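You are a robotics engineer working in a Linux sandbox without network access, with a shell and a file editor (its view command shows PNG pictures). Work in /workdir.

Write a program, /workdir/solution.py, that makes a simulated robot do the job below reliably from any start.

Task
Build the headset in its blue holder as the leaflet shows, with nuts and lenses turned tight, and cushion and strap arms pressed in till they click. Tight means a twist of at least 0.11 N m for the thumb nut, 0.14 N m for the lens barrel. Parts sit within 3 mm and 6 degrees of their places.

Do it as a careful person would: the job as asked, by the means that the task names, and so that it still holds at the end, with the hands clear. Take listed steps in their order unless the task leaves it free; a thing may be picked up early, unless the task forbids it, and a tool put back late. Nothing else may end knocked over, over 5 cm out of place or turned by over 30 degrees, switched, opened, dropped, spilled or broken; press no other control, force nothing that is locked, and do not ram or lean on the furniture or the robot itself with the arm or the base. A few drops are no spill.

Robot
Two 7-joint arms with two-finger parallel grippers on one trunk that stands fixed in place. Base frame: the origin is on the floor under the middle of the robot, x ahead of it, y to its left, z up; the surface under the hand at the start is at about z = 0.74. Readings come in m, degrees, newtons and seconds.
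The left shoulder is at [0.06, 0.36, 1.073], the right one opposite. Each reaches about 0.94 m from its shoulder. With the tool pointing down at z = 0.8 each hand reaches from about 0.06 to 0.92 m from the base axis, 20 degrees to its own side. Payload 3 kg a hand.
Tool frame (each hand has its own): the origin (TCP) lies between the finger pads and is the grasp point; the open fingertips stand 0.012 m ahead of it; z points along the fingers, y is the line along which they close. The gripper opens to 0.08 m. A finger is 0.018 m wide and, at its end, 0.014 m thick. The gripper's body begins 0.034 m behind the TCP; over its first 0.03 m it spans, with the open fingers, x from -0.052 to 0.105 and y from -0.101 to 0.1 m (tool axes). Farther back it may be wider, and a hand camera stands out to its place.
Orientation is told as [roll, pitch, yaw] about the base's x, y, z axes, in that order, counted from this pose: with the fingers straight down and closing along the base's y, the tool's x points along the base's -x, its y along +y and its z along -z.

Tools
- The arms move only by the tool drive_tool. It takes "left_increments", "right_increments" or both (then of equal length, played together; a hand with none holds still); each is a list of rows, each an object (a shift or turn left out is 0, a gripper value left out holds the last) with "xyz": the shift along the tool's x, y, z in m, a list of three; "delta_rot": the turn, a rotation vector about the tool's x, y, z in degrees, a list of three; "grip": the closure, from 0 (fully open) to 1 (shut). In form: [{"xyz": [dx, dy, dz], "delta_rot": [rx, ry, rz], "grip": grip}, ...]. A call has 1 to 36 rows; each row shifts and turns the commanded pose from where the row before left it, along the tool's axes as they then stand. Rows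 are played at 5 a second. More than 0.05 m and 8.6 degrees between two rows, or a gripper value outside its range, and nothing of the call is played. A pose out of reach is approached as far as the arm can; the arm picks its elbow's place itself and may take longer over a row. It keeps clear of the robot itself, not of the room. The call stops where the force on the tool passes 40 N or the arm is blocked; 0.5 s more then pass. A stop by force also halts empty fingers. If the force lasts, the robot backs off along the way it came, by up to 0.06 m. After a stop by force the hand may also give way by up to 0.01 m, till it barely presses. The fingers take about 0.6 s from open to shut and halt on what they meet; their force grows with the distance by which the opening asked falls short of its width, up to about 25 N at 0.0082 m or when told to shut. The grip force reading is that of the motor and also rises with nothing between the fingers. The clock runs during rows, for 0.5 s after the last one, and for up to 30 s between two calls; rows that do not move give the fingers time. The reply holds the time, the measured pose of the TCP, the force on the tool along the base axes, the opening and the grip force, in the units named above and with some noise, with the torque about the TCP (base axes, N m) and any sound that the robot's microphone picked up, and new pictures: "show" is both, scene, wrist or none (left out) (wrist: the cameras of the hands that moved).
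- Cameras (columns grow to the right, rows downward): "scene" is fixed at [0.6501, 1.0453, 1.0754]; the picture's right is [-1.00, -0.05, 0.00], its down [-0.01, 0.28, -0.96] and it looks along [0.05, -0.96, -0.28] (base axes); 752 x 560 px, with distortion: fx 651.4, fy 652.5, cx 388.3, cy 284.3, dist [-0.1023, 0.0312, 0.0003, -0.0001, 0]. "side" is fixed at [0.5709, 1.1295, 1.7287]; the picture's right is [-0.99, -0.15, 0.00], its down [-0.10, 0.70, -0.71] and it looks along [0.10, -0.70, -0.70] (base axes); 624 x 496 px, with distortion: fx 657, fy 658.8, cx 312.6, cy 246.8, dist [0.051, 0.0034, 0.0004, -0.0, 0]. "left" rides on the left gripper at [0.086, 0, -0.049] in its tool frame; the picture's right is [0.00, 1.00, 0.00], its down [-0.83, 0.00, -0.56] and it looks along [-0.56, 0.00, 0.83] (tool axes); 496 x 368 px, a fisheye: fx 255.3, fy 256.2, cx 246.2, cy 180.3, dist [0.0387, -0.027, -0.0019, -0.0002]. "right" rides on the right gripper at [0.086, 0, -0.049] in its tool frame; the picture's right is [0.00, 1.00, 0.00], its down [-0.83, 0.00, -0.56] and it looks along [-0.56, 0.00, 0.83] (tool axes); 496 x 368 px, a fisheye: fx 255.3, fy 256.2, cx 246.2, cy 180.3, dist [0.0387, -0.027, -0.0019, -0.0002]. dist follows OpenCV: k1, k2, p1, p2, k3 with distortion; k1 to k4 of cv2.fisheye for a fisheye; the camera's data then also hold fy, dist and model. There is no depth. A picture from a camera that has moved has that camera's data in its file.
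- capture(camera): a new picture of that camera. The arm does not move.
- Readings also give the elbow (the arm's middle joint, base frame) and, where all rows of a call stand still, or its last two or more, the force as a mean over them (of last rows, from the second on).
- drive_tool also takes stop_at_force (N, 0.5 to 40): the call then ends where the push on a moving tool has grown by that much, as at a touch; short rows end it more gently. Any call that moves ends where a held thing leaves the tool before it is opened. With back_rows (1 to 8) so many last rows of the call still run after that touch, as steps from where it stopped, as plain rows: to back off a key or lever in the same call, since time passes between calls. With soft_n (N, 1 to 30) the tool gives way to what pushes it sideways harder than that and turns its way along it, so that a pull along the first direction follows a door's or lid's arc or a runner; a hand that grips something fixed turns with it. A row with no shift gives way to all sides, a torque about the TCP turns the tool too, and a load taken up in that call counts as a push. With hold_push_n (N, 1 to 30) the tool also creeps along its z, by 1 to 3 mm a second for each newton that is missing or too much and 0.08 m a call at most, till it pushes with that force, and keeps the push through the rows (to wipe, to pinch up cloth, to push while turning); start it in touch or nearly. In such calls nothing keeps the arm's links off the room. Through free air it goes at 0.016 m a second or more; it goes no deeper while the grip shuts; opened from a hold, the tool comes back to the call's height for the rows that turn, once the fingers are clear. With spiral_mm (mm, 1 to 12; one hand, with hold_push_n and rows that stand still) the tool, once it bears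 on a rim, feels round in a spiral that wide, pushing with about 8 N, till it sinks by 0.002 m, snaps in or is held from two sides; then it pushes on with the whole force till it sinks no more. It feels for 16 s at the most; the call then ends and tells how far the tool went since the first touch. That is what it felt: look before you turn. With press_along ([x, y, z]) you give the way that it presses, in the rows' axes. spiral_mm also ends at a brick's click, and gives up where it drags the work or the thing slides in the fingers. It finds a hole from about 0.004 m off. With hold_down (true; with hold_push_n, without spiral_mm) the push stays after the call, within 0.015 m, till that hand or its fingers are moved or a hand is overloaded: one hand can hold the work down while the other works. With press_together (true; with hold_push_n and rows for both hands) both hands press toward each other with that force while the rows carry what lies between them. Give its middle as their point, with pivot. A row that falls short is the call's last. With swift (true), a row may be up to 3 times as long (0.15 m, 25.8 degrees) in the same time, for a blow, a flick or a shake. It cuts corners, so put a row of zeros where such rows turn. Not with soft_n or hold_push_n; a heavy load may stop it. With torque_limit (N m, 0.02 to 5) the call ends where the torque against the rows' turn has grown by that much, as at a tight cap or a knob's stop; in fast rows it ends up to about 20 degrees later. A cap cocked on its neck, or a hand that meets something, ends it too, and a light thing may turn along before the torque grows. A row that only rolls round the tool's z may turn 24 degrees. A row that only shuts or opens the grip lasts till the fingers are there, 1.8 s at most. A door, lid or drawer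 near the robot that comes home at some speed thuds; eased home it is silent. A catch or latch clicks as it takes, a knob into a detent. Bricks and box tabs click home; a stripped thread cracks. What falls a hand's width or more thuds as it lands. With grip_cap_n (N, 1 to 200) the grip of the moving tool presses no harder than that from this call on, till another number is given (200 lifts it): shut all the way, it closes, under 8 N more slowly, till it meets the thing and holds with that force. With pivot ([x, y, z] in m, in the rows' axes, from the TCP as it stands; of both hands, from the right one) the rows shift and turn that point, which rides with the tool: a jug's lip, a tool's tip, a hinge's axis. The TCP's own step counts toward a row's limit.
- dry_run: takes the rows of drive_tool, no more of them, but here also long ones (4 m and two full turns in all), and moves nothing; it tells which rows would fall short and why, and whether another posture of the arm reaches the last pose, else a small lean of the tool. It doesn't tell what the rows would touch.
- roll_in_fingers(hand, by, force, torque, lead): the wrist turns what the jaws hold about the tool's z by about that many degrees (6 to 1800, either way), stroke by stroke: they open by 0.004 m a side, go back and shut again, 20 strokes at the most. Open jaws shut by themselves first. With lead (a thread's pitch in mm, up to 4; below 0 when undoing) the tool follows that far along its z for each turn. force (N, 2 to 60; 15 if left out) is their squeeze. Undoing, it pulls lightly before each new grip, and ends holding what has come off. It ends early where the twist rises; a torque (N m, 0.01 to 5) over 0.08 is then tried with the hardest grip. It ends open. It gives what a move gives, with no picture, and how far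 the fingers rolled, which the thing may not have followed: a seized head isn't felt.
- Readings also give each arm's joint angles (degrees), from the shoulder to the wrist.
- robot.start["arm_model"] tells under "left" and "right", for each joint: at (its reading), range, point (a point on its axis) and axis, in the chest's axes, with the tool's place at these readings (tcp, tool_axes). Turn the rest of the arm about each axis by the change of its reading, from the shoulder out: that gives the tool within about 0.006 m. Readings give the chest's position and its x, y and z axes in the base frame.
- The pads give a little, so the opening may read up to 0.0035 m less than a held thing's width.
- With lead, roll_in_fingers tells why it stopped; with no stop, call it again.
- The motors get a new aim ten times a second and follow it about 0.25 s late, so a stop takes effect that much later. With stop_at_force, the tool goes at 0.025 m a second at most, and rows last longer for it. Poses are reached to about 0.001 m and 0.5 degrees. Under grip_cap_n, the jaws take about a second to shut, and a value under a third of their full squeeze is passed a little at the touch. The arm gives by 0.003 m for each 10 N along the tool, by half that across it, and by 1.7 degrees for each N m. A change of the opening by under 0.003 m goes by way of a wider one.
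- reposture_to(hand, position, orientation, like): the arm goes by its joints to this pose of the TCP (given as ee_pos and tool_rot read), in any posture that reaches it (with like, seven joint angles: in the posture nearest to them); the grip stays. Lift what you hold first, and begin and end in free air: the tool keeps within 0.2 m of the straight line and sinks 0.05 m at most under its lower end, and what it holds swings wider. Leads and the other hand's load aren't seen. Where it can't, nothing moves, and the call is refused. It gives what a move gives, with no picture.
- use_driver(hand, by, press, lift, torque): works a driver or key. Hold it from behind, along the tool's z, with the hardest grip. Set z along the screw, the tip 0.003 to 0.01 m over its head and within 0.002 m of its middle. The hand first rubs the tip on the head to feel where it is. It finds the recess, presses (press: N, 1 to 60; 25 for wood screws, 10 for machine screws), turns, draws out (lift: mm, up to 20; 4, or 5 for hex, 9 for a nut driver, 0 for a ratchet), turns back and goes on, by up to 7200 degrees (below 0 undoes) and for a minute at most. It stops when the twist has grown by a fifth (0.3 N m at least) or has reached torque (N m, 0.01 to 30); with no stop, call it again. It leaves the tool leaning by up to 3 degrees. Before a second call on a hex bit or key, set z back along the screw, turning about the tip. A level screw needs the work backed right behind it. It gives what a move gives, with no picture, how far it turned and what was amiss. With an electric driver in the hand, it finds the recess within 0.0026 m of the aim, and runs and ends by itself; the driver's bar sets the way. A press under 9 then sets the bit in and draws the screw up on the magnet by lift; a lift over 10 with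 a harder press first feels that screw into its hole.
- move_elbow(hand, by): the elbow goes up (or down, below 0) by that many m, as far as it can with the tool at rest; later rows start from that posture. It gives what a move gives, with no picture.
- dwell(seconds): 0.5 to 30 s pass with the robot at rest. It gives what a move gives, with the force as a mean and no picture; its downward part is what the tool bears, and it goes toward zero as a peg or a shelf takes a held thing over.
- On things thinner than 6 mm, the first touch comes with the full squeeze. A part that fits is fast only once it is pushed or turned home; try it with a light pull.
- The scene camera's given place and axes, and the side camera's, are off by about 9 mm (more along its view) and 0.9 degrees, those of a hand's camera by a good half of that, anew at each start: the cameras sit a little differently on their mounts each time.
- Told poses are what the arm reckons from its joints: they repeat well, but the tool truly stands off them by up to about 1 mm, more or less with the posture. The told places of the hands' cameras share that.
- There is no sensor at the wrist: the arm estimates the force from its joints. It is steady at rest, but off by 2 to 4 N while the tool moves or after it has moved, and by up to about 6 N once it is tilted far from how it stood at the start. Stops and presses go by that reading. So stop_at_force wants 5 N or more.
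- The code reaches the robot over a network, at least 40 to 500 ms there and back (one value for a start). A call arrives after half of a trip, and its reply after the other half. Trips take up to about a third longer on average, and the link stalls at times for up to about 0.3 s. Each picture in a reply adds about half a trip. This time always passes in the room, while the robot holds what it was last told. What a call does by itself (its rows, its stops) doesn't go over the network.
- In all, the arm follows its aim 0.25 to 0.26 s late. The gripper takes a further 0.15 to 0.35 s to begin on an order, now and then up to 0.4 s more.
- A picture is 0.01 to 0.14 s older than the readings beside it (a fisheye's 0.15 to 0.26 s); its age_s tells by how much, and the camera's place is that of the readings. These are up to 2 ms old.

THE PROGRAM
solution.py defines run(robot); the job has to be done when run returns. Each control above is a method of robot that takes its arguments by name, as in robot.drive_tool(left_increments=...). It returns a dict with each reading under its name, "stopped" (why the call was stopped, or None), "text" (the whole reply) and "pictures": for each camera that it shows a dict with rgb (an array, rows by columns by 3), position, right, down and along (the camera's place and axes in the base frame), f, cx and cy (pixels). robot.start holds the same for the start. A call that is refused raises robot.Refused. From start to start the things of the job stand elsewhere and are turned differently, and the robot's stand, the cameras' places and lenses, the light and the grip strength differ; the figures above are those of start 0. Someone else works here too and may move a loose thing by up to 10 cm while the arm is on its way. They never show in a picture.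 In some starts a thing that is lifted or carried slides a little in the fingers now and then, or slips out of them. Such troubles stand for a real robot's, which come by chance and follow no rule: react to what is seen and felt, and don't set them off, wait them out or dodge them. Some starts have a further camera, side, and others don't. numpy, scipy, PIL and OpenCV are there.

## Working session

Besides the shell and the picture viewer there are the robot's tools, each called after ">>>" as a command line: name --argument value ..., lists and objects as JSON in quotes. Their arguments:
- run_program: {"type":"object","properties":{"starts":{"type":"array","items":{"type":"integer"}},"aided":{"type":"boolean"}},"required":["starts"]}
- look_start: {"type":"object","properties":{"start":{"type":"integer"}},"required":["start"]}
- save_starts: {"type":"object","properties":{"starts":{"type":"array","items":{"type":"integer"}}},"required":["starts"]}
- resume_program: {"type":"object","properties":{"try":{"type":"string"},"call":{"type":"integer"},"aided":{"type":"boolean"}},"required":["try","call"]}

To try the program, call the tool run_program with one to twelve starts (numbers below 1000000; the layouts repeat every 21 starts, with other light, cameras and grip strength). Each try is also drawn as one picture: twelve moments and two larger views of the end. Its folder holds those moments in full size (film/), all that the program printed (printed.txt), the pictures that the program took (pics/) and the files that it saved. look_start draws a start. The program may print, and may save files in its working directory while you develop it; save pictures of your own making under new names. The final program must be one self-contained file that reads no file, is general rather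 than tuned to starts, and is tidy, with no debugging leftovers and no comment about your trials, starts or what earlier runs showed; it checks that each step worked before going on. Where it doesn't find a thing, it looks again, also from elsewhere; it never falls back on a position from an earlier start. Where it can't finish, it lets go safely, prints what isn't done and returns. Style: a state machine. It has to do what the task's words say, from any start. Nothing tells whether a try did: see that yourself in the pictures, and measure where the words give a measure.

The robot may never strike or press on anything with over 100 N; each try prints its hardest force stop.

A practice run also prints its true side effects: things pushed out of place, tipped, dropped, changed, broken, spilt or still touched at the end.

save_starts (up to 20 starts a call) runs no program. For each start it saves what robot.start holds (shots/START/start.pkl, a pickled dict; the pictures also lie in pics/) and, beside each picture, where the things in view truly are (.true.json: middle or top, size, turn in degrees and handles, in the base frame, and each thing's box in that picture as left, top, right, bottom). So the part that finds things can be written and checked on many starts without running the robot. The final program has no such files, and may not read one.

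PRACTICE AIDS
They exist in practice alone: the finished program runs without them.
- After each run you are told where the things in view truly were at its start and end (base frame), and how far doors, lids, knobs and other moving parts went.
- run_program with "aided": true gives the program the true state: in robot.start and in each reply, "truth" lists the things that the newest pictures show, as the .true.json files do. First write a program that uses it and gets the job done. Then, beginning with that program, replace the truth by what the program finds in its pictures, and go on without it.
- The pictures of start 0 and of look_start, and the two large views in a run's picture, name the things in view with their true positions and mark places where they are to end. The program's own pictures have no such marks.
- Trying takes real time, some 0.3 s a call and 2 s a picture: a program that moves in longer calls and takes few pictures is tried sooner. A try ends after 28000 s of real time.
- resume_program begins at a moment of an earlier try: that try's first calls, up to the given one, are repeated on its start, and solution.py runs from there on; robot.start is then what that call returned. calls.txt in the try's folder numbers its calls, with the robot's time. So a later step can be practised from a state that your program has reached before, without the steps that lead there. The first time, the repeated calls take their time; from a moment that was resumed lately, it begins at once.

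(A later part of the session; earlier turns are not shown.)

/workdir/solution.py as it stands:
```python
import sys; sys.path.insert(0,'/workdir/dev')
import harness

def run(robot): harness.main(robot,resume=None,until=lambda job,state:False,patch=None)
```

```bash
cd /workdir; sed -n 1850,2320p dev/sol.py
```

```text
    def sight_closely(self):
        """Corrects how the part lies; tells how sure that is."""
        merit, self.part.pose = self.sight_tumbled(self.part.middle, 15 + 0.6 * self.part.kind.shape.radius)
        return merit

    # The states that find things.

    def find_holder(self):
        views = self.views
        for arm in self.arms + [None]:
            seen = [sight for view in views for sight in
                    sightings(view, self.holder_shape, BENCH_Z, count=1, sigma=(4, 4, 4, 0.5, 0.5, 3))]
            merit, pose = max(seen, key=lambda sight: sight.merit, default=(0, None))
            if merit > FOUND:
                self.holder = levelled(pose, BENCH_Z)
                for each in self.arms:
                    each.covers = self.assembly()
                return self.survey
            views = self.overlook(arm, 0) if arm else []
        raise Stuck('the holder was not found')

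    def survey(self):
        """Learns how each camera sits from views of the holder, and finds the parts."""
        wide, close = [], []
        for arm in self.arms[::-1]:
            outlooks, views = self.overlook(arm, 0), []
            for gaps in (220, 160), (160, 220):
                views += filter(None, (self.look_at(arm, self.holder[:3, 3], arm.side * yaw, gap)
                                       for yaw, gap in zip((0, 50, -20, -65, -185, -130), itertools.cycle(gaps))))
                if (holder := calibrate(arm, views, self.holder_shape, self.holder)) is not None:
                    break
            else:
                raise Stuck(f'the {arm.hand} camera does not show the holder well enough')
            self.holder = holder
            for view in outlooks:
                view.remount(arm.mount)
            wide, close = wide + outlooks, close + views
        self.views = []
        self.note_parts(wide + close, dict.fromkeys(part.kind for part in self.loose))
        return self.find_leaflet

    def find_leaflet(self):
        """Finds the leaflet, which the hands have to keep clear of."""
        behind = self.holder @ placed(0, 190)
        low, high = behind[:2, 3] - [100, 250], behind[:2, 3] + [120, 250]
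        for arm, yaw in itertools.product(self.arms, (0, 180)):
            view = self.look_at(arm, behind[:3, 3] + [0, 0, 50], yaw, 380, (-10, -25) if yaw == 0 else (50, 40))
            seen = sightings(view, self.leaflet_shape, BENCH_Z, low, high, 2, yaws=FACING_ROBOT) if view else []
            if seen and seen[0].merit > FOUND:
                self.stand = seen[0].pose @ LEAN
                return self.choose
        self.stand = behind @ LEAN
        return self.choose

    def search(self):
        """Looks over the whole bench for a part that the next place needs, upright and by turns in any way."""
        self.part = part = next(part for part in self.loose if part.kind is self.place.kind and part.pose is None)
        if self.count('find', 5) % 2:
            views = [view for yaw in (0, 180) for arm in self.arms for view in self.overlook(arm, yaw)]
            self.note_parts(views, [part.kind], least=LIKELY)
        else:
            spots = [spot for arm in self.arms for spot in self.outlooks(arm)] + [self.holder[:3, 3]]
            part.pose = max((self.sight_tumbled(spot, 1.3 * MOVED) for spot in spots), key=lambda seen: seen.merit).pose
        return self.choose if part.pose is None else self.examine

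    def relocate(self):
        """Looks from farther off whether the part lies upright near where it was last seen."""
        arm, part, was = self.plan.arm, self.part, self.part.pose
        spot, part.pose = was[:2, 3], None
        view = self.look_at(arm, (*spot, BENCH_Z), arm.twist(arm.pose)[0], 240) or arm.look()
        self.note_parts([view], dict.fromkeys(other.kind for other in self.loose), spot - MOVED, spot + MOVED)
        if part.pose is not None and on_bench(was) and self.count('relocate', 20) % 2:
            return self.choose
        part.pose = was if part.pose is None else part.pose
        return self.locate

    def locate(self):
        """Looks from all round where the part has come to lie."""
        self.part.pose = self.sight_tumbled(self.part.middle, MOVED).pose
        return self.examine

    def examine(self):
        """Looks whether the part is really there. The longer it has been sought, the less sure the sight has to be.

        One that has fallen into its seat may have clicked there, and would lift the headset if it were taken again.
        """
        part, seat = self.part, self.holder @ self.place.seat
        if self.sight_closely() < 0.21 - 0.012 * self.tries['find']:
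            part.pose = None
        elif (self.place.presses and part.kind is self.place.kind and not self.tries['press in']
              and math.dist(part.middle, apply(seat, part.kind.shape.middle)) < 6):
            self.plan = self.plan._replace(goal=seat)
            return self.press
        return self.choose

    # The states that move a part.

    def choose(self):
        """Settles which part moves next, and how."""
        place = next((place for place in self.places if not place.filled), None)
        if place is None:
            return self.finish
        if place is not self.place:
            self.place, self.tries = place, collections.Counter()
        self.count('fetch', 24)
        if any(self.plan_ahead(part) for part in self.loose):
            return self.approach
        parts = [part for part in self.loose if part.kind is place.kind]
        if any(part.pose is None for part in parts):
            return self.search
        parts = [part for part in parts if not on_bench(part.pose)] or parts
        plans = [(plan_move(self.arms, part, self.holder @ place.seat, self.things(part)), part) for part in parts]
        plans = [(plan, part) for plan, part in plans if plan]
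        if plans:
            self.plan, self.part = min(plans, key=lambda option: option[0].cost + 2 * (not option[0].final))
            return self.approach
        self.part = parts[self.count('take', 6) % len(parts)]
        return self.make_room

    def make_room(self):
        """Frees a part that no hand can take: moves a loose neighbour away, or else draws it into the open."""
        hemmed = self.part
        points = apply(hemmed.pose, solid_points(hemmed.kind.shape))
        for part in self.loose:
            if part is not hemmed and part.pose is not None and room(points, [(part.kind.shape, part.pose)]) < 20:
                things = self.things(part)
                if plan := plan_to_spot(pick_holds(self.arms, part, things), part.kind, part.pose[:2, 3], things,
                                        suits=lambda goal: distance(goal, hemmed.pose) > 110 + part.kind.shape.radius):
                    self.plan, self.part = plan, part
                    return self.approach
        if plan := drag_plan(self.arms, hemmed, self.things(hemmed)):
            self.plan = plan
            return self.drag
        return self.locate

    def plan_ahead(self, part):
        """Plans to move a part away now if the growing headset would keep the hands from it."""
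        if part.pose is None or part.kind is self.place.kind or distance(part.pose, self.holder) > 230:
            return False
        place = [place for place in self.places if place.kind is part.kind][-1]
        if within_grasp(self.arms, part, part.pose, self.assembly(place)):
            return False
        things = self.things(part)
        holds = pick_holds(self.arms, part, things)
        plan = staged_plan(self.arms, holds, part, self.holder @ place.seat, things, self.things(part, place))
        if plan:
            self.plan, self.part = plan, part
        return plan is not None

    def approach(self):
        """Brings the open hand over the part and looks whether it still lies there."""
        arm, part = self.plan.arm, self.part
        self.make_way(arm)
        self.travel(arm, drawn_back(part.pose @ self.plan.grasp.pose, LOOK_HEIGHT), self.plan.opening)
        view, shape, was, others = arm.look(), part.kind.shape, part.pose, self.things(part)
        near, far = (align(view, [(shape, was)], was, lying(shape, was, doubt), others) for doubt in (1.5, 6.0))
        fit = far if near.support < 0.6 and far.support > near.support + 0.08 else near
        pose = fit.change @ was
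        colours = view.colour_match(shape, pose, others) if on_bench(was) else 0.6
        if fit.support < 0.55 and fit.support * colours < LIKELY:
            part.distrust(self.plan.grasp)
            return self.relocate
        part.pose = levelled(pose, BENCH_Z) if on_bench(was) else pose
        return self.pick if distance(was, pose) < 4 else self.choose

    def pick(self):
        """Takes the part and measures how it sits in the fingers."""
        arm, part, grasp = self.plan.arm, self.part, self.plan.grasp
        tool = part.pose @ grasp.pose
        arm.move(drawn_back(tool, 22))
        arm.move(tool, 4, stop_at_force=TOUCH)
        if arm.pose[2, 3] < tool[2, 3] + 2:
            arm.set_opening(0)
            if -(4 if grasp.firm else 20) < arm.width - grasp.width < 2 and arm.width > 1:
                doubt = (0.8, 0.8, 0.15, 0.1, 0.1, 2) if grasp.firm else (8, 8, 0.15, 0.1, 0.1, 15)
                doubt = doubt if on_bench(part.pose) else TUMBLED
                merit, pose = sighting(arm.look(), part.kind.shape, part.pose, doubt, self.things(part))
                self.held, arm.loaded = inverse(arm.pose) @ (pose if merit > 0.12 else part.pose), True
                return self.carry if self.plan.final else self.set_down
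            arm.set_opening(self.plan.opening)
        part.distrust(grasp)
        arm.rise(LOOK_HEIGHT)
        return self.relocate

    def drag(self):
        """Draws a part that no hand can take to a better spot, with a light push of the shut fingertips."""
        arm, part = self.plan.arm, self.part
        tool = part.pose @ self.plan.grasp.pose
        self.make_way(arm)
        self.travel(arm, raised(tool, 15), 0)
        arm.move(raised(tool, -20), 2, stop_at_force=TOUCH)
        way, down = (self.plan.goal - part.pose)[:3, 3], -arm.pose[2, :3]
        arm.move(shifted(arm.pose, way), 2.5, hold_push_n=TOUCH, press_along=down.tolist())
        arm.rise(LOOK_HEIGHT)
        part.pose = self.plan.goal
        return self.locate

    def let_go(self):
        """Stops pushing, so that the fingers won't sink beside the part, and opens them."""
        arm = self.plan.arm
        arm.move(raised(arm.pose, 0.2))
        self.part.pose, self.held = arm.pose @ self.held, None
        opening = max(arm.width, self.plan.grasp.width) + RELEASE_GAP
        roomy = gripper_room(raised(arm.pose, 1), opening + RELEASE_GAP, self.things(self.part)) > 1
        arm.set_opening(opening + RELEASE_GAP * roomy)

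    def set_down(self):
        """Lays the part on the free spot."""
        arm, tumbled = self.plan.arm, not on_bench(self.part.pose)
        tool = self.plan.goal @ inverse(self.held)
        self.travel(arm, raised(tool, 18))
        arm.move(raised(tool, -1), 3, stop_at_force=TOUCH)
        self.let_go()
        if self.part.tipped:
            arm.move(arm.pose @ placed(z=-20))
        arm.rise(LOOK_HEIGHT)
        if tumbled:
            self.sight_closely()
        else:
            self.part.pose = levelled(self.part.pose, BENCH_Z)
            self.part.moves += 1
        return self.choose

    def put_back(self):
        """Takes the part in the fingers to a free spot, without trying to turn it over."""
        arm, part, grasp = self.plan.arm, self.part, self.plan.grasp
        if grasp.landing is not None:
            grasp = grasp._replace(landing=resting(part.kind.shape, turn_of(part.pose)))
        hold = Hold(0.0, arm, grasp, self.plan.opening)
        plan = plan_to_spot([hold], part.kind, arm.pose[:2, 3] - [150, 0], self.things(part))
        if plan is None:
            raise Stuck(f'there is no room to lay the {part.kind.name} down')
        self.plan = plan
        return self.set_down

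    def carry(self):
        """Brings the part over its seat. A big one would hide the headset, so it halts beside it for a look."""
        arm, kind = self.plan.arm, self.part.kind
        if kind.shape.radius > 50:
            self.travel(arm, shifted(self.over_seat(kind.hover + 30), -90 * self.holder[:3, 1]))
            self.sight_both()
            if self.ill_held():
                return self.put_back
        self.travel(arm, self.over_seat(kind.hover + 8))
        return self.insert

    # The states that fit a part.

    def over_seat(self, height):
        """The tool's pose that holds the part at a height over its seat."""
        return raised(self.plan.goal @ inverse(self.held), height)

    def short_of_seat(self):
        """How far the part in the fingers stands over where it should bear."""
        return (self.plan.arm.pose @ self.held)[2, 3] - self.plan.goal[2, 3] - self.part.kind.proud

    def ill_held(self):
        """Whether the part has turned or slid in the fingers too far to be fitted."""
        arm, kind = self.plan.arm, self.part.kind
        return (tilt_of(self.held @ self.plan.grasp.pose) > (4.5 if kind.thread else 8)
                or arm.width < self.plan.grasp.width - 5
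                or gripper_room(self.over_seat(kind.proud), arm.width, self.assembly()) < -1.5)

    def lower(self, tool):
        """Lowers the part until it bears; where it catches, eases it in with small circles."""
        arm, proud, before = self.plan.arm, self.part.kind.proud, math.inf
        arm.move(raised(tool, -2), 2, stop_at_force=TOUCH)
        while 1.3 < (short := self.short_of_seat()) < before - 1:
            pressed, before = raised(tool, proud + short - 2), short
            ring = [shifted(pressed, [radius * math.cos(angle), radius * math.sin(angle), 0])
                    for radius, angle in zip(np.linspace(0.6, 2.0, 15), np.arange(15) * np.pi / 3)]
            arm.follow(ring + [pressed], stop_at_force=2.5 * TOUCH)
            tool = shifted(tool, (arm.pose - tool)[:3, 3] * [1, 1, 0])
            arm.move(raised(tool, proud + self.short_of_seat() + 0.5))
            arm.move(raised(tool, -2), 2, stop_at_force=TOUCH)

    def takes_both_studs(self, tool):
        """Lowers a part that rocks in the fingers just past the studs' tips, and looks if it stays level."""
        arm = self.plan.arm
        arm.move(raised(tool, self.part.kind.hover - 7), 1.5, stop_at_force=TOUCH)
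        self.sight_load(arm.look())
        return tilt_of(arm.pose @ self.held) < 1.5 and self.short_of_seat() < self.part.kind.hover - 5

    def insert(self):
        """Lines the part up with its seat by sight and lowers it in; each new try aims a little aside."""
        arm, kind = self.plan.arm, self.part.kind
        tries = self.count('insert', 3 * len(NUDGES)) % len(NUDGES)
        arm.settle()
        self.sight_both()
        if self.ill_held():
            return self.put_back
        tool = shifted(self.over_seat(0), NUDGES[tries - 1] @ self.holder[:3, :3].T)
        arm.move(raised(tool, kind.hover), stop_at_force=2 * TOUCH)
        arm.clicked = False
        if not kind.rocks or self.takes_both_studs(tool):
            self.lower(tool)
            self.sight_both()
            if 1.3 < self.short_of_seat() < 6:
                self.lower(self.over_seat(0))
        if self.short_of_seat() > 1.8:
            arm.move(raised(arm.pose, max(4, tool[2, 3] + kind.hover + 8 - arm.pose[2, 3])), 4)
            if tries:
                return self.insert if tries % 5 else self.carry
            self.part.distrust(self.plan.grasp)
            return self.put_back
        if kind.proud:
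            return self.screw if kind.thread else self.click
        self.let_go()
        return self.inspect

    def height_on_thread(self, expected):
        """How far the part is seen to stand over its seat."""
        goal = self.plan.goal
        fit = align(self.plan.arm.look(), [(self.part.kind.shape, raised(goal, expected))], goal,
                    (0.5, 0.5, 1.5, 0.05, 0.05, 0.01), self.assembly())
        return expected + apply(fit.change, goal[:3, 3])[2] - goal[2, 3]

    def stroke_range(self):
        """The pose where a stroke begins on the seated part, and the stroke's angle."""
        tool = raised(self.plan.goal @ self.plan.grasp.pose, 1.0)
        back, forth = free_roll(self.plan.arm, tool, self.plan.grasp.width, self.assembly())
        return tool @ placed(yaw=back), forth - back

    def screw(self):
        """Starts the part on its thread."""
        arm, thread = self.plan.arm, self.part.kind.thread
        start, angle = self.stroke_range()
        ahead = angle - arm.twist(start)[0] + arm.twist(arm.pose)[0]
        arm.move(raised(arm.pose, -0.5))
        self.part.pose, self.held, arm.loaded = self.plan.goal, None, False
        arm.drive(rolls(min(ahead, 0.7 * thread.angle)))
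        return self.run_down if thread.angle > 2 * angle else self.tighten

    def run_down(self):
        """Runs the part down a long thread with light strokes of the wrist, and ends with a firm one."""
        arm, kind = self.plan.arm, self.part.kind
        loose, light = self.plan.grasp.width + RELEASE_GAP, self.plan.grasp.width - 2
        start, angle = self.stroke_range()
        advance, height = kind.proud * angle / kind.thread.angle, kind.proud
        for _ in range(4):
            count, was = max(2, round(height / advance)), height
            for _ in range(count):
                height = max(0, height - advance)
                arm.stroke(raised(start, max(0, height - 1)), loose, angle, light)
            height = self.height_on_thread(height)
            if height < 0.4 or height > was - count * advance / 3:
                break
        arm.stroke(start, loose, angle, 0)
        return self.tighten

    def tighten(self):
        """Turns the part on until the wrist feels the twist that it needs.

        That twist swells and fades as the pads ride over the part's ribs, so each try grips at a new angle.
        """
        arm, thread, loose = self.plan.arm, self.part.kind.thread, self.plan.grasp.width + RELEASE_GAP
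        start, angle = self.stroke_range()
        turn_at, spare = self.count('tighten', 16) % 4, max(0, angle - 75)
        if turn_at == 0 and thread.angle > 2 * angle:
            arm.stroke(start, loose, angle, 0)
        arm.stroke(start @ placed(yaw=np.clip(spare / 2 + 11 * (turn_at - 1), 0, spare)), loose)
        reply = arm.call('roll_in_fingers', hand=arm.hand, by=55, force=25, torque=thread.torque)
        return self.inspect if 'rose to the torque' in reply['text'] else self.tighten

    def click(self):
        """Presses the part in with the grip until it clicks."""
        arm = self.plan.arm
        if not arm.clicked:
            resting = arm.aim
            arm.move(raised(resting, -8), 2)
            arm.move(resting, 4)
        self.let_go()
        return self.inspect if arm.clicked else self.press

    def press(self):
        """Presses on the part from above with the fingertips. If no click is heard, their height has to tell."""
        self.count('press in', 4)
        self.plan.arm.rise(40)
        self.part.pose = self.plan.goal
        ways = [(strain(arm, self.holder @ way.pose, 25) + way.cost + (arm is not self.plan.arm), arm, way)
                for arm in self.arms for way in self.place.presses]
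        _, arm, way = min(ways, key=lambda option: option[0])
        tool = self.holder @ way.pose
        self.plan = self.plan._replace(arm=arm)
        self.make_way(arm)
        self.travel(arm, raised(tool, 20), way.width)
        arm.set_opening(way.width)
        arm.clicked = False
        for force in 21, 27, 33:
            arm.move(raised(tool, -14), 2, stop_at_force=force)
            if arm.clicked:
                return self.inspect
            off = arm.pose[2, 3] - tool[2, 3]
            arm.move(raised(tool, max(off, 0) + 6))
        return self.inspect if abs(off) < 2.5 else self.locate

    def inspect(self):
        """Looks whether the part sits in its place, if need be from more sides; else it is loose again."""
        arm, part, shape = self.plan.arm, self.part, self.part.kind.shape
        arm.rise(40)
        yaw = arm.twist(arm.pose)[0]
        for turned in 0, 50, -50:
            view = turned and self.look_at(arm, self.plan.goal[:3, 3], yaw + turned, 140) or arm.look()
            self.sight_assembly(view, [(shape, self.plan.goal)])
            goal, others = self.plan.goal, self.assembly()
            seated, askew = (align(view, [(shape, goal)], goal, sigma, others) for sigma in (SEATED, ASKEW))
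            points = apply(goal, solid_points(shape))
            off = (apply(askew.change, points) - points)[:, 2].max()
            if not part.kind.proud and off > 2.5 and askew.support > max(0.5, seated.support + 0.12):
                self.count('seat', 4)
                part.pose = askew.change @ goal
                return self.choose
            colours = 1 if part.kind.proud else view.colour_match(shape, goal, others, fitted=True)
            if seated.support > 0.65 or seated.support * colours > LIKELY:
                self.place.filled = True
                self.loose.remove(part)
                return self.choose
        return self.locate

    # The states after a mishap, and the last ones.

    def recover(self):
        """Goes on after the part has slipped out of the fingers."""
        arm = self.plan.arm
        self.part.pose, self.held = arm.pose @ self.held, None
        self.part.pose = raised(self.part.pose, BENCH_Z + 15 - self.part.middle[2])
        arm.rise(30)
        return self.locate

    def back_off(self):
        """Goes on after an arm was stopped on its way."""
        self.count('reach', 6)
        for arm in self.arms:
            if distance(arm.pose, arm.rest) > 20:
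                arm.rise(40)
        if self.part in self.loose:
            self.part.distrust(self.plan.grasp)
        return self.choose if self.held is None else self.put_back

    def give_up(self):
        """Lays down what a hand holds, and opens the fingers."""
        with contextlib.suppress(Blocked, Dropped, *TROUBLES):
            if self.held is not None:
                self.put_back()
                self.set_down()
            elif self.plan:
                self.plan.arm.set_opening(self.plan.opening)
        return self.finish

    def finish(self):
        """Takes the hands clear and tells what isn't done."""
        for arm in self.arms:
            with contextlib.suppress(Blocked, Dropped, *TROUBLES):
                self.travel(arm, arm.rest)
        missing = [place.name for place in self.places if not place.filled]
        print('Not fitted: ' + ', '.join(missing) + '.' if missing else 'The headset is built.')


def run(robot):
    job = Job(robot)
    state = job.find_holder
    while state:
        state = job.step(state)
```

```bash
cd /workdir; cp dev/sol.py solution.py; cp dev/sol.py dev/sol_065.py; python3 -c "import ast;ast.parse(open('solution.py').read())"; grep -n "open(\|pickle\|truth\|import sys\|import os" solution.py; grep -l -i "crack" runs/*/log.txt 2>/dev/null | head
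```

```text
(no output)
```

>>> run_program --starts '[102,103,104,105,106,107,108,109,110,111,112,113]'

```text
start 102: the program ran to its end; ended at 938 s after 414 calls; force stops 0; side effects: none; picture: runs/065_start102/film.png
truly, at the start (base frame, m): main board middle [0.76, 0.481, 0.746], turned 101.0 degrees; flat battery middle [0.713, 0.289, 0.745], turned 22.0 degrees; cooling fan middle [0.624, 0.553, 0.745], turned 135.0 degrees; screen carrier middle [0.876, 0.446, 0.749], turned -83.0 degrees; visor housing middle [0.839, -0.159, 0.757], turned -88.0 degrees; camera module middle [0.838, 0.266, 0.748], turned 169.0 degrees; eye screen middle [0.86, 0.147, 0.745], turned -146.0 degrees; camera module middle [0.814, 0.324, 0.748], turned -133.0 degrees; eye screen middle [0.626, 0.26, 0.745], turned 41.0 degrees; thumb nut middle [0.772, -0.367, 0.748], turned -41.0 degrees; lens barrel middle [0.654, -0.024, 0.751], turned 53.0 degrees; strap arm middle [0.587, 0.131, 0.745], turned 77.0 degrees; thumb nut middle [0.578, -0.022, 0.748], turned -106.0 degrees; lens barrel middle [0.604, -0.191, 0.751], turned -95.0 degrees; strap arm middle [0.66, 0.139, 0.745], turned -76.0 degrees; face cushion middle [0.71, -0.184, 0.767], turned -85.0 degrees
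truly, at the end (base frame, m): main board middle [0.767, 0.101, 0.762], turned -89.0 degrees; flat battery middle [0.766, 0.14, 0.763], turned 91.0 degrees; cooling fan middle [0.767, 0.062, 0.763], turned 0.0 degrees; screen carrier middle [0.766, 0.101, 0.767], turned -89.0 degrees; visor housing middle [0.76, 0.1, 0.779], turned -89.0 degrees; camera module middle [0.728, 0.053, 0.76], turned 91.0 degrees; eye screen middle [0.767, 0.132, 0.778], turned 91.0 degrees; camera module middle [0.726, 0.147, 0.76], turned -179.0 degrees; eye screen middle [0.767, 0.069, 0.778], turned 1.0 degrees; thumb nut middle [0.761, 0.027, 0.796], turned -160.0 degrees; lens barrel middle [0.767, 0.132, 0.797], turned -65.0 degrees; strap arm middle [0.759, 0.2, 0.833], turned -89.0 degrees; thumb nut middle [0.759, 0.173, 0.796], turned 128.0 degrees; lens barrel middle [0.768, 0.068, 0.797], turned 131.0 degrees; strap arm middle [0.762, 0.001, 0.833], turned 91.0 degrees; face cushion middle [0.76, 0.1, 0.818], turned -89.0 degrees
The headset is built.

start 103: the program ran to its end; ended at 1086 s after 406 calls; force stops 0; side effects: none; picture: runs/065_start103/film.png
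truly, at the start (base frame, m): main board middle [0.757, 0.241, 0.746], turned 95.0 degrees; flat battery middle [0.565, 0.148, 0.745], turned -177.0 degrees; cooling fan middle [0.637, 0.121, 0.745], turned 24.0 degrees; screen carrier middle [0.917, 0.274, 0.749], turned -33.0 degrees; visor housing middle [0.912, -0.446, 0.757], turned -108.0 degrees; camera module middle [0.68, 0.034, 0.748], turned -165.0 degrees; eye screen middle [0.77, 0.096, 0.745], turned -106.0 degrees; camera module middle [0.85, 0.372, 0.748], turned 35.0 degrees; eye screen middle [0.636, 0.204, 0.745], turned 49.0 degrees; thumb nut middle [0.579, -0.157, 0.748], turned -90.0 degrees; lens barrel middle [0.659, -0.454, 0.751], turned 147.0 degrees; strap arm middle [0.574, -0.069, 0.745], turned 84.0 degrees; thumb nut middle [0.6, -0.231, 0.748], turned -72.0 degrees; lens barrel middle [0.64, -0.354, 0.751], turned 105.0 degrees; strap arm middle [0.659, -0.104, 0.745], turned -84.0 degrees; face cushion middle [0.754, -0.269, 0.767], turned -99.0 degrees
truly, at the end (base frame, m): main board middle [0.766, -0.049, 0.762], turned -90.0 degrees; flat battery middle [0.767, -0.01, 0.763], turned -90.0 degrees; cooling fan middle [0.767, -0.088, 0.763], turned -90.0 degrees; screen carrier middle [0.766, -0.05, 0.767], turned -90.0 degrees; visor housing middle [0.761, -0.049, 0.779], turned -90.0 degrees; camera module middle [0.727, -0.003, 0.76], turned -180.0 degrees; eye screen middle [0.768, -0.081, 0.778], turned -180.0 degrees; camera module middle [0.727, -0.097, 0.76], turned 1.0 degrees; eye screen middle [0.768, -0.018, 0.778], turned 90.0 degrees; thumb nut middle [0.76, 0.023, 0.796], turned -14.0 degrees; lens barrel middle [0.768, -0.017, 0.797], turned -152.0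 degrees; strap arm middle [0.76, 0.05, 0.833], turned -90.0 degrees; thumb nut middle [0.761, -0.123, 0.796], turned -18.0 degrees; lens barrel middle [0.768, -0.081, 0.797], turned 152.0 degrees; strap arm middle [0.762, -0.149, 0.833], turned 90.0 degrees; face cushion middle [0.761, -0.049, 0.818], turned -90.0 degrees
The headset is built.

start 104: the program ran to its end; ended at 945 s after 400 calls; force stops 0; side effects: none; picture: runs/065_start104/film.png
truly, at the start (base frame, m): main board middle [0.706, 0.314, 0.746], turned -171.0 degrees; flat battery middle [0.877, 0.081, 0.745], turned 22.0 degrees; cooling fan middle [0.836, 0.473, 0.745], turned -46.0 degrees; screen carrier middle [0.858, 0.23, 0.749], turned 75.0 degrees; visor housing middle [0.865, -0.279, 0.757], turned -64.0 degrees; camera module middle [0.615, 0.076, 0.748], turned 78.0 degrees; eye screen middle [0.562, 0.455, 0.745], turned 68.0 degrees; camera module middle [0.552, 0.311, 0.748], turned 137.0 degrees; eye screen middle [0.678, 0.179, 0.745], turned 162.0 degrees; thumb nut middle [0.648, -0.119, 0.748], turned 17.0 degrees; lens barrel middle [0.59, -0.399, 0.751], turned -23.0 degrees; strap arm middle [0.551, 0.033, 0.745], turned 87.0 degrees; thumb nut middle [0.71, -0.139, 0.748], turned -106.0 degrees; lens barrel middle [0.566, -0.161, 0.751], turned 148.0 degrees; strap arm middle [0.617, -0.031, 0.745], turned -108.0 degrees; face cushion middle [0.695, -0.302, 0.767], turned -93.0 degrees
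truly, at the end (base frame, m): main board middle [0.766, -0.002, 0.762], turned -90.0 degrees; flat battery middle [0.767, 0.037, 0.763], turned 90.0 degrees; cooling fan middle [0.766, -0.041, 0.763], turned -180.0 degrees; screen carrier middle [0.766, -0.002, 0.767], turned -90.0 degrees; visor housing middle [0.76, -0.001, 0.779], turned -90.0 degrees; camera module middle [0.727, -0.049, 0.76], turned 90.0 degrees; eye screen middle [0.767, -0.034, 0.778], turned 0.0 degrees; camera module middle [0.726, 0.045, 0.76], turned 0.0 degrees; eye screen middle [0.767, 0.03, 0.778], turned 90.0 degrees; thumb nut middle [0.759, 0.072, 0.796], turned 49.0 degrees; lens barrel middle [0.767, -0.033, 0.797], turned 23.0 degrees; strap arm middle [0.76, -0.1, 0.833], turned 90.0 degrees; thumb nut middle [0.76, -0.074, 0.796], turned -121.0 degrees; lens barrel middle [0.767, 0.031, 0.797], turned 29.0 degrees; strap arm middle [0.759, 0.099, 0.833], turned -90.0 degrees; face cushion middle [0.76, -0.001, 0.818], turned -90.0 degrees
The headset is built.

start 105: the program ran to its end; ended at 1035 s after 447 calls; force stops 0; side effects: none; picture: runs/065_start105/film.png
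truly, at the start (base frame, m): main board middle [0.671, 0.337, 0.746], turned -103.0 degrees; flat battery middle [0.632, 0.207, 0.745], turned -32.0 degrees; cooling fan middle [0.72, 0.484, 0.745], turned -41.0 degrees; screen carrier middle [0.821, 0.398, 0.749], turned -97.0 degrees; visor housing middle [0.836, -0.136, 0.757], turned -90.0 degrees; camera module middle [0.576, 0.368, 0.748], turned -146.0 degrees; eye screen middle [0.867, 0.177, 0.745], turned 85.0 degrees; camera module middle [0.529, 0.146, 0.748], turned 84.0 degrees; eye screen middle [0.804, 0.543, 0.745], turned 172.0 degrees; thumb nut middle [0.613, -0.008, 0.748], turned 79.0 degrees; lens barrel middle [0.573, -0.287, 0.751], turned 104.0 degrees; strap arm middle [0.569, 0.094, 0.745], turned 93.0 degrees; thumb nut middle [0.835, 0.025, 0.749], turned -104.0 degrees; lens barrel middle [0.748, -0.367, 0.751], turned -144.0 degrees; strap arm middle [0.67, 0.033, 0.745], turned -85.0 degrees; face cushion middle [0.7, -0.175, 0.767], turned -92.0 degrees
truly, at the end (base frame, m): main board middle [0.766, 0.098, 0.762], turned -89.0 degrees; flat battery middle [0.765, 0.138, 0.763], turned -90.0 degrees; cooling fan middle [0.767, 0.06, 0.763], turned -89.0 degrees; screen carrier middle [0.767, 0.098, 0.767], turned -89.0 degrees; visor housing middle [0.76, 0.099, 0.779], turned -89.0 degrees; camera module middle [0.726, 0.145, 0.76], turned 91.0 degrees; eye screen middle [0.768, 0.067, 0.778], turned 0.0 degrees; camera module middle [0.727, 0.051, 0.76], turned -88.0 degrees; eye screen middle [0.767, 0.13, 0.778], turned -179.0 degrees; thumb nut middle [0.76, 0.172, 0.796], turned -51.0 degrees; lens barrel middle [0.767, 0.067, 0.797], turned -33.0 degrees; strap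 arm middle [0.759, 0.199, 0.833], turned 90.0 degrees; thumb nut middle [0.761, 0.026, 0.796], turned 171.0 degrees; lens barrel middle [0.766, 0.131, 0.797], turned 97.0 degrees; strap arm middle [0.761, 0.0, 0.833], turned 91.0 degrees; face cushion middle [0.76, 0.099, 0.818], turned -90.0 degrees
The headset is built.

start 106: the program ran to its end; ended at 1093 s after 406 calls; force stops 0; side effects: none; picture: runs/065_start106/film.png
truly, at the start (base frame, m): main board middle [0.717, 0.372, 0.746], turned -66.0 degrees; flat battery middle [0.565, 0.305, 0.745], turned 118.0 degrees; cooling fan middle [0.622, 0.211, 0.745], turned -137.0 degrees; screen carrier middle [0.92, 0.334, 0.749], turned -49.0 degrees; visor housing middle [0.901, -0.353, 0.757], turned -21.0 degrees; camera module middle [0.64, 0.082, 0.748], turned -16.0 degrees; eye screen middle [0.697, 0.147, 0.745], turned -150.0 degrees; camera module middle [0.551, 0.122, 0.748], turned 113.0 degrees; eye screen middle [0.606, 0.437, 0.745], turned -121.0 degrees; thumb nut middle [0.58, -0.139, 0.748], turned -136.0 degrees; lens barrel middle [0.641, -0.179, 0.751], turned -176.0 degrees; strap arm middle [0.572, 0.028, 0.745], turned 66.0 degrees; thumb nut middle [0.55, -0.327, 0.748], turned -102.0 degrees; lens barrel middle [0.559, -0.474, 0.751], turned 34.0 degrees; strap arm middle [0.671, -0.013, 0.745], turned -87.0 degrees; face cushion middle [0.692, -0.369, 0.767], turned -79.0 degrees
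truly, at the end (base frame, m): main board middle [0.766, -0.001, 0.762], turned -89.0 degrees; flat battery middle [0.766, 0.038, 0.763], turned 91.0 degrees; cooling fan middle [0.767, -0.04, 0.763], turned -89.0 degrees; screen carrier middle [0.766, -0.001, 0.767], turned -89.0 degrees; visor housing middle [0.76, -0.001, 0.779], turned -89.0 degrees; camera module middle [0.728, -0.048, 0.76], turned -179.0 degrees; eye screen middle [0.766, 0.031, 0.778], turned -179.0 degrees; camera module middle [0.726, 0.046, 0.76], turned 1.0 degrees; eye screen middle [0.767, -0.032, 0.778], turned -89.0 degrees; thumb nut middle [0.759, 0.073, 0.796], turned 102.0 degrees; lens barrel middle [0.766, 0.032, 0.797], turned 66.0 degrees; strap arm middle [0.758, 0.099, 0.833], turned -89.0 degrees; thumb nut middle [0.761, -0.073, 0.796], turned -45.0 degrees; lens barrel middle [0.767, -0.032, 0.797], turned 81.0 degrees; strap arm middle [0.761, -0.1, 0.833], turned 91.0 degrees; face cushion middle [0.76, -0.001, 0.818], turned -89.0 degrees
The headset is built.

start 107: the program ran to its end; ended at 1069 s after 408 calls; force stops 0; side effects: none; picture: runs/065_start107/film.png
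truly, at the start (base frame, m): main board middle [0.717, 0.26, 0.746], turned -92.0 degrees; flat battery middle [0.636, 0.457, 0.745], turned -57.0 degrees; cooling fan middle [0.566, 0.174, 0.745], turned 139.0 degrees; screen carrier middle [0.878, 0.144, 0.749], turned -92.0 degrees; visor housing middle [0.916, -0.302, 0.757], turned -148.0 degrees; camera module middle [0.574, 0.237, 0.748], turned 151.0 degrees; eye screen middle [0.629, 0.345, 0.745], turned -153.0 degrees; camera module middle [0.615, 0.243, 0.748], turned 157.0 degrees; eye screen middle [0.915, 0.343, 0.745], turned 8.0 degrees; thumb nut middle [0.571, -0.094, 0.748], turned 97.0 degrees; lens barrel middle [0.556, -0.17, 0.751], turned -23.0 degrees; strap arm middle [0.558, 0.037, 0.745], turned 94.0 degrees; thumb nut middle [0.568, -0.295, 0.748], turned -117.0 degrees; lens barrel middle [0.662, -0.058, 0.751], turned -45.0 degrees; strap arm middle [0.66, 0.104, 0.745], turned -93.0 degrees; face cushion middle [0.668, -0.216, 0.767], turned -99.0 degrees
truly, at the end (base frame, m): main board middle [0.766, 0.049, 0.762], turned -89.0 degrees; flat battery middle [0.766, 0.089, 0.763], turned -89.0 degrees; cooling fan middle [0.767, 0.01, 0.763], turned -179.0 degrees; screen carrier middle [0.766, 0.049, 0.767], turned -89.0 degrees; visor housing middle [0.76, 0.049, 0.779], turned -89.0 degrees; camera module middle [0.726, 0.096, 0.76], turned -89.0 degrees; eye screen middle [0.767, 0.081, 0.778], turned -179.0 degrees; camera module middle [0.727, 0.002, 0.76], turned 1.0 degrees; eye screen middle [0.767, 0.018, 0.778], turned -89.0 degrees; thumb nut middle [0.759, 0.122, 0.796], turned -21.0 degrees; lens barrel middle [0.767, 0.081, 0.797], turned -143.0 degrees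; strap arm middle [0.759, 0.148, 0.833], turned -89.0 degrees; thumb nut middle [0.761, -0.024, 0.796], turned -54.0 degrees; lens barrel middle [0.767, 0.017, 0.797], turned -179.0 degrees; strap arm middle [0.761, -0.051, 0.833], turned 91.0 degrees; face cushion middle [0.76, 0.049, 0.818], turned -89.0 degrees
The headset is built.

start 108: the program ran to its end; ended at 1087 s after 434 calls; force stops 0; side effects: none; picture: runs/065_start108/film.png
truly, at the start (base frame, m): main board middle [0.76, 0.235, 0.746], turned -107.0 degrees; flat battery middle [0.625, 0.071, 0.745], turned -50.0 degrees; cooling fan middle [0.605, 0.178, 0.745], turned -91.0 degrees; screen carrier middle [0.879, 0.068, 0.749], turned 91.0 degrees; visor housing middle [0.862, -0.34, 0.757], turned -91.0 degrees; camera module middle [0.673, 0.253, 0.748], turned 91.0 degrees; eye screen middle [0.59, 0.324, 0.745], turned 97.0 degrees; camera module middle [0.643, 0.322, 0.748], turned -156.0 degrees; eye screen middle [0.897, 0.267, 0.745], turned -108.0 degrees; thumb nut middle [0.771, -0.454, 0.748], turned -144.0 degrees; lens barrel middle [0.593, -0.189, 0.751], turned 76.0 degrees; strap arm middle [0.573, -0.081, 0.745], turned 79.0 degrees; thumb nut middle [0.627, -0.562, 0.748], turned -114.0 degrees; lens barrel middle [0.723, -0.513, 0.751], turned 66.0 degrees; strap arm middle [0.655, -0.061, 0.745], turned -97.0 degrees; face cushion middle [0.7, -0.284, 0.767], turned -95.0 degrees
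truly, at the end (base frame, m): main board middle [0.767, -0.05, 0.762], turned -90.0 degrees; flat battery middle [0.767, -0.011, 0.763], turned -90.0 degrees; cooling fan middle [0.767, -0.089, 0.763], turned -180.0 degrees; screen carrier middle [0.767, -0.05, 0.767], turned -90.0 degrees; visor housing middle [0.76, -0.05, 0.779], turned -90.0 degrees; camera module middle [0.727, -0.097, 0.76], turned 0.0 degrees; eye screen middle [0.768, -0.018, 0.778], turned -180.0 degrees; camera module middle [0.727, -0.003, 0.76], turned -180.0 degrees; eye screen middle [0.768, -0.081, 0.778], turned 0.0 degrees; thumb nut middle [0.76, 0.023, 0.796], turned 73.0 degrees; lens barrel middle [0.768, -0.081, 0.797], turned 123.0 degrees; strap arm middle [0.76, 0.05, 0.833], turned -90.0 degrees; thumb nut middle [0.761, -0.123, 0.796], turned -74.0 degrees; lens barrel middle [0.767, -0.017, 0.797], turned 126.0 degrees; strap arm middle [0.761, -0.149, 0.833], turned 90.0 degrees; face cushion middle [0.76, -0.05, 0.818], turned -90.0 degrees
The headset is built.

start 109: the program ran to its end; ended at 1274 s after 491 calls; force stops 0; side effects: none; picture: runs/065_start109/film.png
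truly, at the start (base frame, m): main board middle [0.757, 0.182, 0.746], turned 93.0 degrees; flat battery middle [0.676, 0.107, 0.745], turned -143.0 degrees; cooling fan middle [0.624, 0.195, 0.745], turned 46.0 degrees; screen carrier middle [0.856, 0.316, 0.749], turned -97.0 degrees; visor housing middle [0.889, -0.386, 0.757], turned -96.0 degrees; camera module middle [0.636, 0.254, 0.748], turned 64.0 degrees; eye screen middle [0.856, 0.037, 0.745], turned 83.0 degrees; camera module middle [0.578, 0.053, 0.748], turned 119.0 degrees; eye screen middle [0.846, 0.19, 0.745], turned -170.0 degrees; thumb nut middle [0.569, -0.178, 0.748], turned 58.0 degrees; lens barrel middle [0.636, -0.174, 0.751], turned -78.0 degrees; strap arm middle [0.577, -0.046, 0.745], turned 96.0 degrees; thumb nut middle [0.614, -0.476, 0.748], turned -20.0 degrees; lens barrel middle [0.537, -0.48, 0.751], turned 162.0 degrees; strap arm middle [0.653, -0.05, 0.745], turned -75.0 degrees; face cushion middle [0.71, -0.329, 0.767], turned -90.0 degrees
truly, at the end (base frame, m): main board middle [0.765, -0.05, 0.762], turned -90.0 degrees; flat battery middle [0.766, -0.011, 0.763], turned -90.0 degrees; cooling fan middle [0.765, -0.089, 0.763], turned 90.0 degrees; screen carrier middle [0.765, -0.05, 0.767], turned -90.0 degrees; visor housing middle [0.76, -0.05, 0.779], turned -89.0 degrees; camera module middle [0.726, -0.003, 0.76], turned -89.0 degrees; eye screen middle [0.767, -0.018, 0.778], turned 0.0 degrees; camera module middle [0.726, -0.097, 0.76], turned 90.0 degrees; eye screen middle [0.766, -0.082, 0.778], turned 90.0 degrees; thumb nut middle [0.759, 0.023, 0.796], turned -50.0 degrees; lens barrel middle [0.767, -0.017, 0.797], turned -16.0 degrees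; strap arm middle [0.761, -0.149, 0.833], turned 91.0 degrees; thumb nut middle [0.76, -0.123, 0.796], turned 38.0 degrees; lens barrel middle [0.767, -0.081, 0.797], turned -129.0 degrees; strap arm middle [0.759, 0.05, 0.833], turned -90.0 degrees; face cushion middle [0.76, -0.05, 0.818], turned -89.0 degrees
The headset is built.

start 110: the program ran to its end; ended at 1156 s after 443 calls; force stops 0; side effects: none; picture: runs/065_start110/film.png
truly, at the start (base frame, m): main board middle [0.792, 0.453, 0.746], turned 154.0 degrees; flat battery middle [0.647, 0.131, 0.745], turned -57.0 degrees; cooling fan middle [0.7, 0.288, 0.745], turned 75.0 degrees; screen carrier middle [0.823, 0.218, 0.749], turned -84.0 degrees; visor housing middle [0.848, -0.279, 0.757], turned -86.0 degrees; camera module middle [0.581, -0.025, 0.748], turned 126.0 degrees; eye screen middle [0.583, 0.456, 0.745], turned 6.0 degrees; camera module middle [0.603, 0.253, 0.748], turned -8.0 degrees; eye screen middle [0.926, 0.264, 0.745], turned -59.0 degrees; thumb nut middle [0.836, -0.14, 0.748], turned -37.0 degrees; lens barrel middle [0.584, -0.13, 0.751], turned -61.0 degrees; strap arm middle [0.579, 0.095, 0.745], turned 99.0 degrees; thumb nut middle [0.678, -0.453, 0.748], turned -76.0 degrees; lens barrel middle [0.581, -0.288, 0.751], turned -120.0 degrees; strap arm middle [0.665, 0.005, 0.745], turned -109.0 degrees; face cushion middle [0.703, -0.252, 0.767], turned -78.0 degrees
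truly, at the end (base frame, m): main board middle [0.766, 0.0, 0.762], turned -89.0 degrees; flat battery middle [0.765, 0.039, 0.763], turned -89.0 degrees; cooling fan middle [0.767, -0.039, 0.763], turned -89.0 degrees; screen carrier middle [0.766, 0.0, 0.767], turned -89.0 degrees; visor housing middle [0.76, -0.001, 0.779], turned -89.0 degrees; camera module middle [0.727, -0.049, 0.76], turned 1.0 degrees; eye screen middle [0.767, 0.031, 0.778], turned 1.0 degrees; camera module middle [0.726, 0.046, 0.76], turned -179.0 degrees; eye screen middle [0.768, -0.032, 0.778], turned 91.0 degrees; thumb nut middle [0.761, -0.074, 0.796], turned -27.0 degrees; lens barrel middle [0.767, 0.031, 0.797], turned -178.0 degrees; strap arm middle [0.759, 0.099, 0.833], turned -89.0 degrees; thumb nut middle [0.759, 0.072, 0.796], turned 150.0 degrees; lens barrel middle [0.768, -0.033, 0.797], turned -73.0 degrees; strap arm middle [0.762, -0.1, 0.833], turned 91.0 degrees; face cushion middle [0.76, -0.001, 0.818], turned -89.0 degrees
The headset is built.

start 111: the program ran to its end; ended at 910 s after 393 calls; force stops 0; side effects: none; picture: runs/065_start111/film.png
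truly, at the start (base frame, m): main board middle [0.751, 0.325, 0.746], turned -87.0 degrees; flat battery middle [0.738, 0.502, 0.745], turned 138.0 degrees; cooling fan middle [0.605, 0.411, 0.745], turned 136.0 degrees; screen carrier middle [0.841, 0.29, 0.749], turned -80.0 degrees; visor housing middle [0.837, -0.297, 0.757], turned -101.0 degrees; camera module middle [0.655, 0.231, 0.748], turned 157.0 degrees; eye screen middle [0.59, 0.328, 0.745], turned 7.0 degrees; camera module middle [0.853, 0.425, 0.748], turned -45.0 degrees; eye screen middle [0.583, 0.172, 0.745], turned 152.0 degrees; thumb nut middle [0.585, -0.382, 0.748], turned -146.0 degrees; lens barrel middle [0.642, -0.099, 0.751], turned -100.0 degrees; strap arm middle [0.586, 0.039, 0.745], turned 87.0 degrees; thumb nut middle [0.557, -0.283, 0.748], turned -123.0 degrees; lens barrel middle [0.567, -0.226, 0.751], turned -94.0 degrees; strap arm middle [0.646, 0.098, 0.745], turned -89.0 degrees; face cushion middle [0.69, -0.241, 0.767], turned -85.0 degrees
truly, at the end (base frame, m): main board middle [0.767, 0.049, 0.762], turned -90.0 degrees; flat battery middle [0.768, 0.089, 0.763], turned 90.0 degrees; cooling fan middle [0.768, 0.011, 0.763], turned 0.0 degrees; screen carrier middle [0.767, 0.049, 0.767], turned -90.0 degrees; visor housing middle [0.761, 0.049, 0.779], turned -90.0 degrees; camera module middle [0.727, 0.096, 0.76], turned -90.0 degrees; eye screen middle [0.769, 0.082, 0.778], turned 0.0 degrees; camera module middle [0.727, 0.002, 0.76], turned -90.0 degrees; eye screen middle [0.769, 0.018, 0.778], turned 90.0 degrees; thumb nut middle [0.761, -0.024, 0.796], turned 96.0 degrees; lens barrel middle [0.768, 0.081, 0.797], turned -23.0 degrees; strap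 arm middle [0.761, 0.149, 0.833], turned -90.0 degrees; thumb nut middle [0.76, 0.122, 0.796], turned 107.0 degrees; lens barrel middle [0.768, 0.017, 0.797], turned 117.0 degrees; strap arm middle [0.762, -0.05, 0.833], turned 90.0 degrees; face cushion middle [0.761, 0.049, 0.818], turned -90.0 degrees
The headset is built.

start 112: the program ran to its end; ended at 1667 s after 640 calls; force stops 0; side effects: none; picture: runs/065_start112/film.png
truly, at the start (base frame, m): main board middle [0.716, 0.272, 0.746], turned -86.0 degrees; flat battery middle [0.827, 0.195, 0.745], turned -45.0 degrees; cooling fan middle [0.609, 0.514, 0.745], turned 127.0 degrees; screen carrier middle [0.798, 0.368, 0.749], turned -87.0 degrees; visor housing middle [0.91, -0.32, 0.757], turned 26.0 degrees; camera module middle [0.671, 0.463, 0.748], turned -144.0 degrees; eye screen middle [0.632, 0.172, 0.745], turned 148.0 degrees; camera module middle [0.675, 0.423, 0.748], turned 161.0 degrees; eye screen middle [0.615, 0.434, 0.745], turned 21.0 degrees; thumb nut middle [0.705, -0.348, 0.748], turned 143.0 degrees; lens barrel middle [0.884, -0.035, 0.751], turned 168.0 degrees; strap arm middle [0.567, 0.165, 0.745], turned 89.0 degrees; thumb nut middle [0.872, -0.106, 0.748], turned 121.0 degrees; lens barrel middle [0.582, -0.439, 0.751], turned -134.0 degrees; strap arm middle [0.615, 0.054, 0.745], turned -87.0 degrees; face cushion middle [0.636, -0.192, 0.767], turned -65.0 degrees
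truly, at the end (base frame, m): main board middle [0.766, 0.05, 0.762], turned -90.0 degrees; flat battery middle [0.766, 0.088, 0.763], turned -90.0 degrees; cooling fan middle [0.765, 0.01, 0.763], turned 0.0 degrees; screen carrier middle [0.766, 0.05, 0.767], turned -90.0 degrees; visor housing middle [0.76, 0.05, 0.779], turned -90.0 degrees; camera module middle [0.726, 0.003, 0.76], turned -180.0 degrees; eye screen middle [0.768, 0.081, 0.778], turned 90.0 degrees; camera module middle [0.726, 0.097, 0.76], turned 90.0 degrees; eye screen middle [0.766, 0.018, 0.778], turned -90.0 degrees; thumb nut middle [0.76, 0.123, 0.796], turned -17.0 degrees; lens barrel middle [0.767, 0.082, 0.797], turned 49.0 degrees; strap arm middle [0.76, 0.149, 0.833], turned -90.0 degrees; thumb nut middle [0.76, -0.023, 0.796], turned 154.0 degrees; lens barrel middle [0.767, 0.018, 0.797], turned 91.0 degrees; strap arm middle [0.76, -0.05, 0.833], turned 90.0 degrees; face cushion middle [0.76, 0.05, 0.818], turned -90.0 degrees
The headset is built.

start 113: the program ran to its end; ended at 1055 s after 445 calls; force stops 0; side effects: none; picture: runs/065_start113/film.png
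truly, at the start (base frame, m): main board middle [0.739, 0.405, 0.746], turned -81.0 degrees; flat battery middle [0.78, 0.274, 0.745], turned -129.0 degrees; cooling fan middle [0.623, 0.485, 0.745], turned -20.0 degrees; screen carrier middle [0.939, 0.378, 0.749], turned 96.0 degrees; visor housing middle [0.851, -0.192, 0.757], turned 99.0 degrees; camera module middle [0.641, 0.182, 0.748], turned -94.0 degrees; eye screen middle [0.574, 0.308, 0.745], turned -180.0 degrees; camera module middle [0.578, 0.209, 0.748], turned -177.0 degrees; eye screen middle [0.657, 0.313, 0.745], turned -81.0 degrees; thumb nut middle [0.597, -0.285, 0.748], turned 103.0 degrees; lens barrel middle [0.558, -0.048, 0.751], turned 112.0 degrees; strap arm middle [0.549, 0.092, 0.745], turned 95.0 degrees; thumb nut middle [0.574, -0.179, 0.748], turned -83.0 degrees; lens barrel middle [0.714, -0.056, 0.751], turned 126.0 degrees; strap arm middle [0.628, 0.077, 0.745], turned -88.0 degrees; face cushion middle [0.711, -0.204, 0.767], turned -89.0 degrees
truly, at the end (base frame, m): main board middle [0.766, 0.1, 0.762], turned -89.0 degrees; flat battery middle [0.765, 0.139, 0.763], turned -89.0 degrees; cooling fan middle [0.767, 0.061, 0.763], turned -179.0 degrees; screen carrier middle [0.766, 0.1, 0.767], turned -89.0 degrees; visor housing middle [0.76, 0.1, 0.779], turned -90.0 degrees; camera module middle [0.727, 0.053, 0.76], turned 90.0 degrees; eye screen middle [0.767, 0.069, 0.778], turned -179.0 degrees; camera module middle [0.726, 0.147, 0.76], turned 91.0 degrees; eye screen middle [0.766, 0.132, 0.778], turned -89.0 degrees; thumb nut middle [0.761, 0.028, 0.796], turned -9.0 degrees; lens barrel middle [0.767, 0.133, 0.797], turned -7.0 degrees; strap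 arm middle [0.759, 0.2, 0.833], turned -90.0 degrees; thumb nut middle [0.759, 0.173, 0.796], turned 145.0 degrees; lens barrel middle [0.767, 0.069, 0.797], turned -53.0 degrees; strap arm middle [0.761, 0.001, 0.833], turned 91.0 degrees; face cushion middle [0.76, 0.1, 0.818], turned -89.0 degrees
The headset is built.
```

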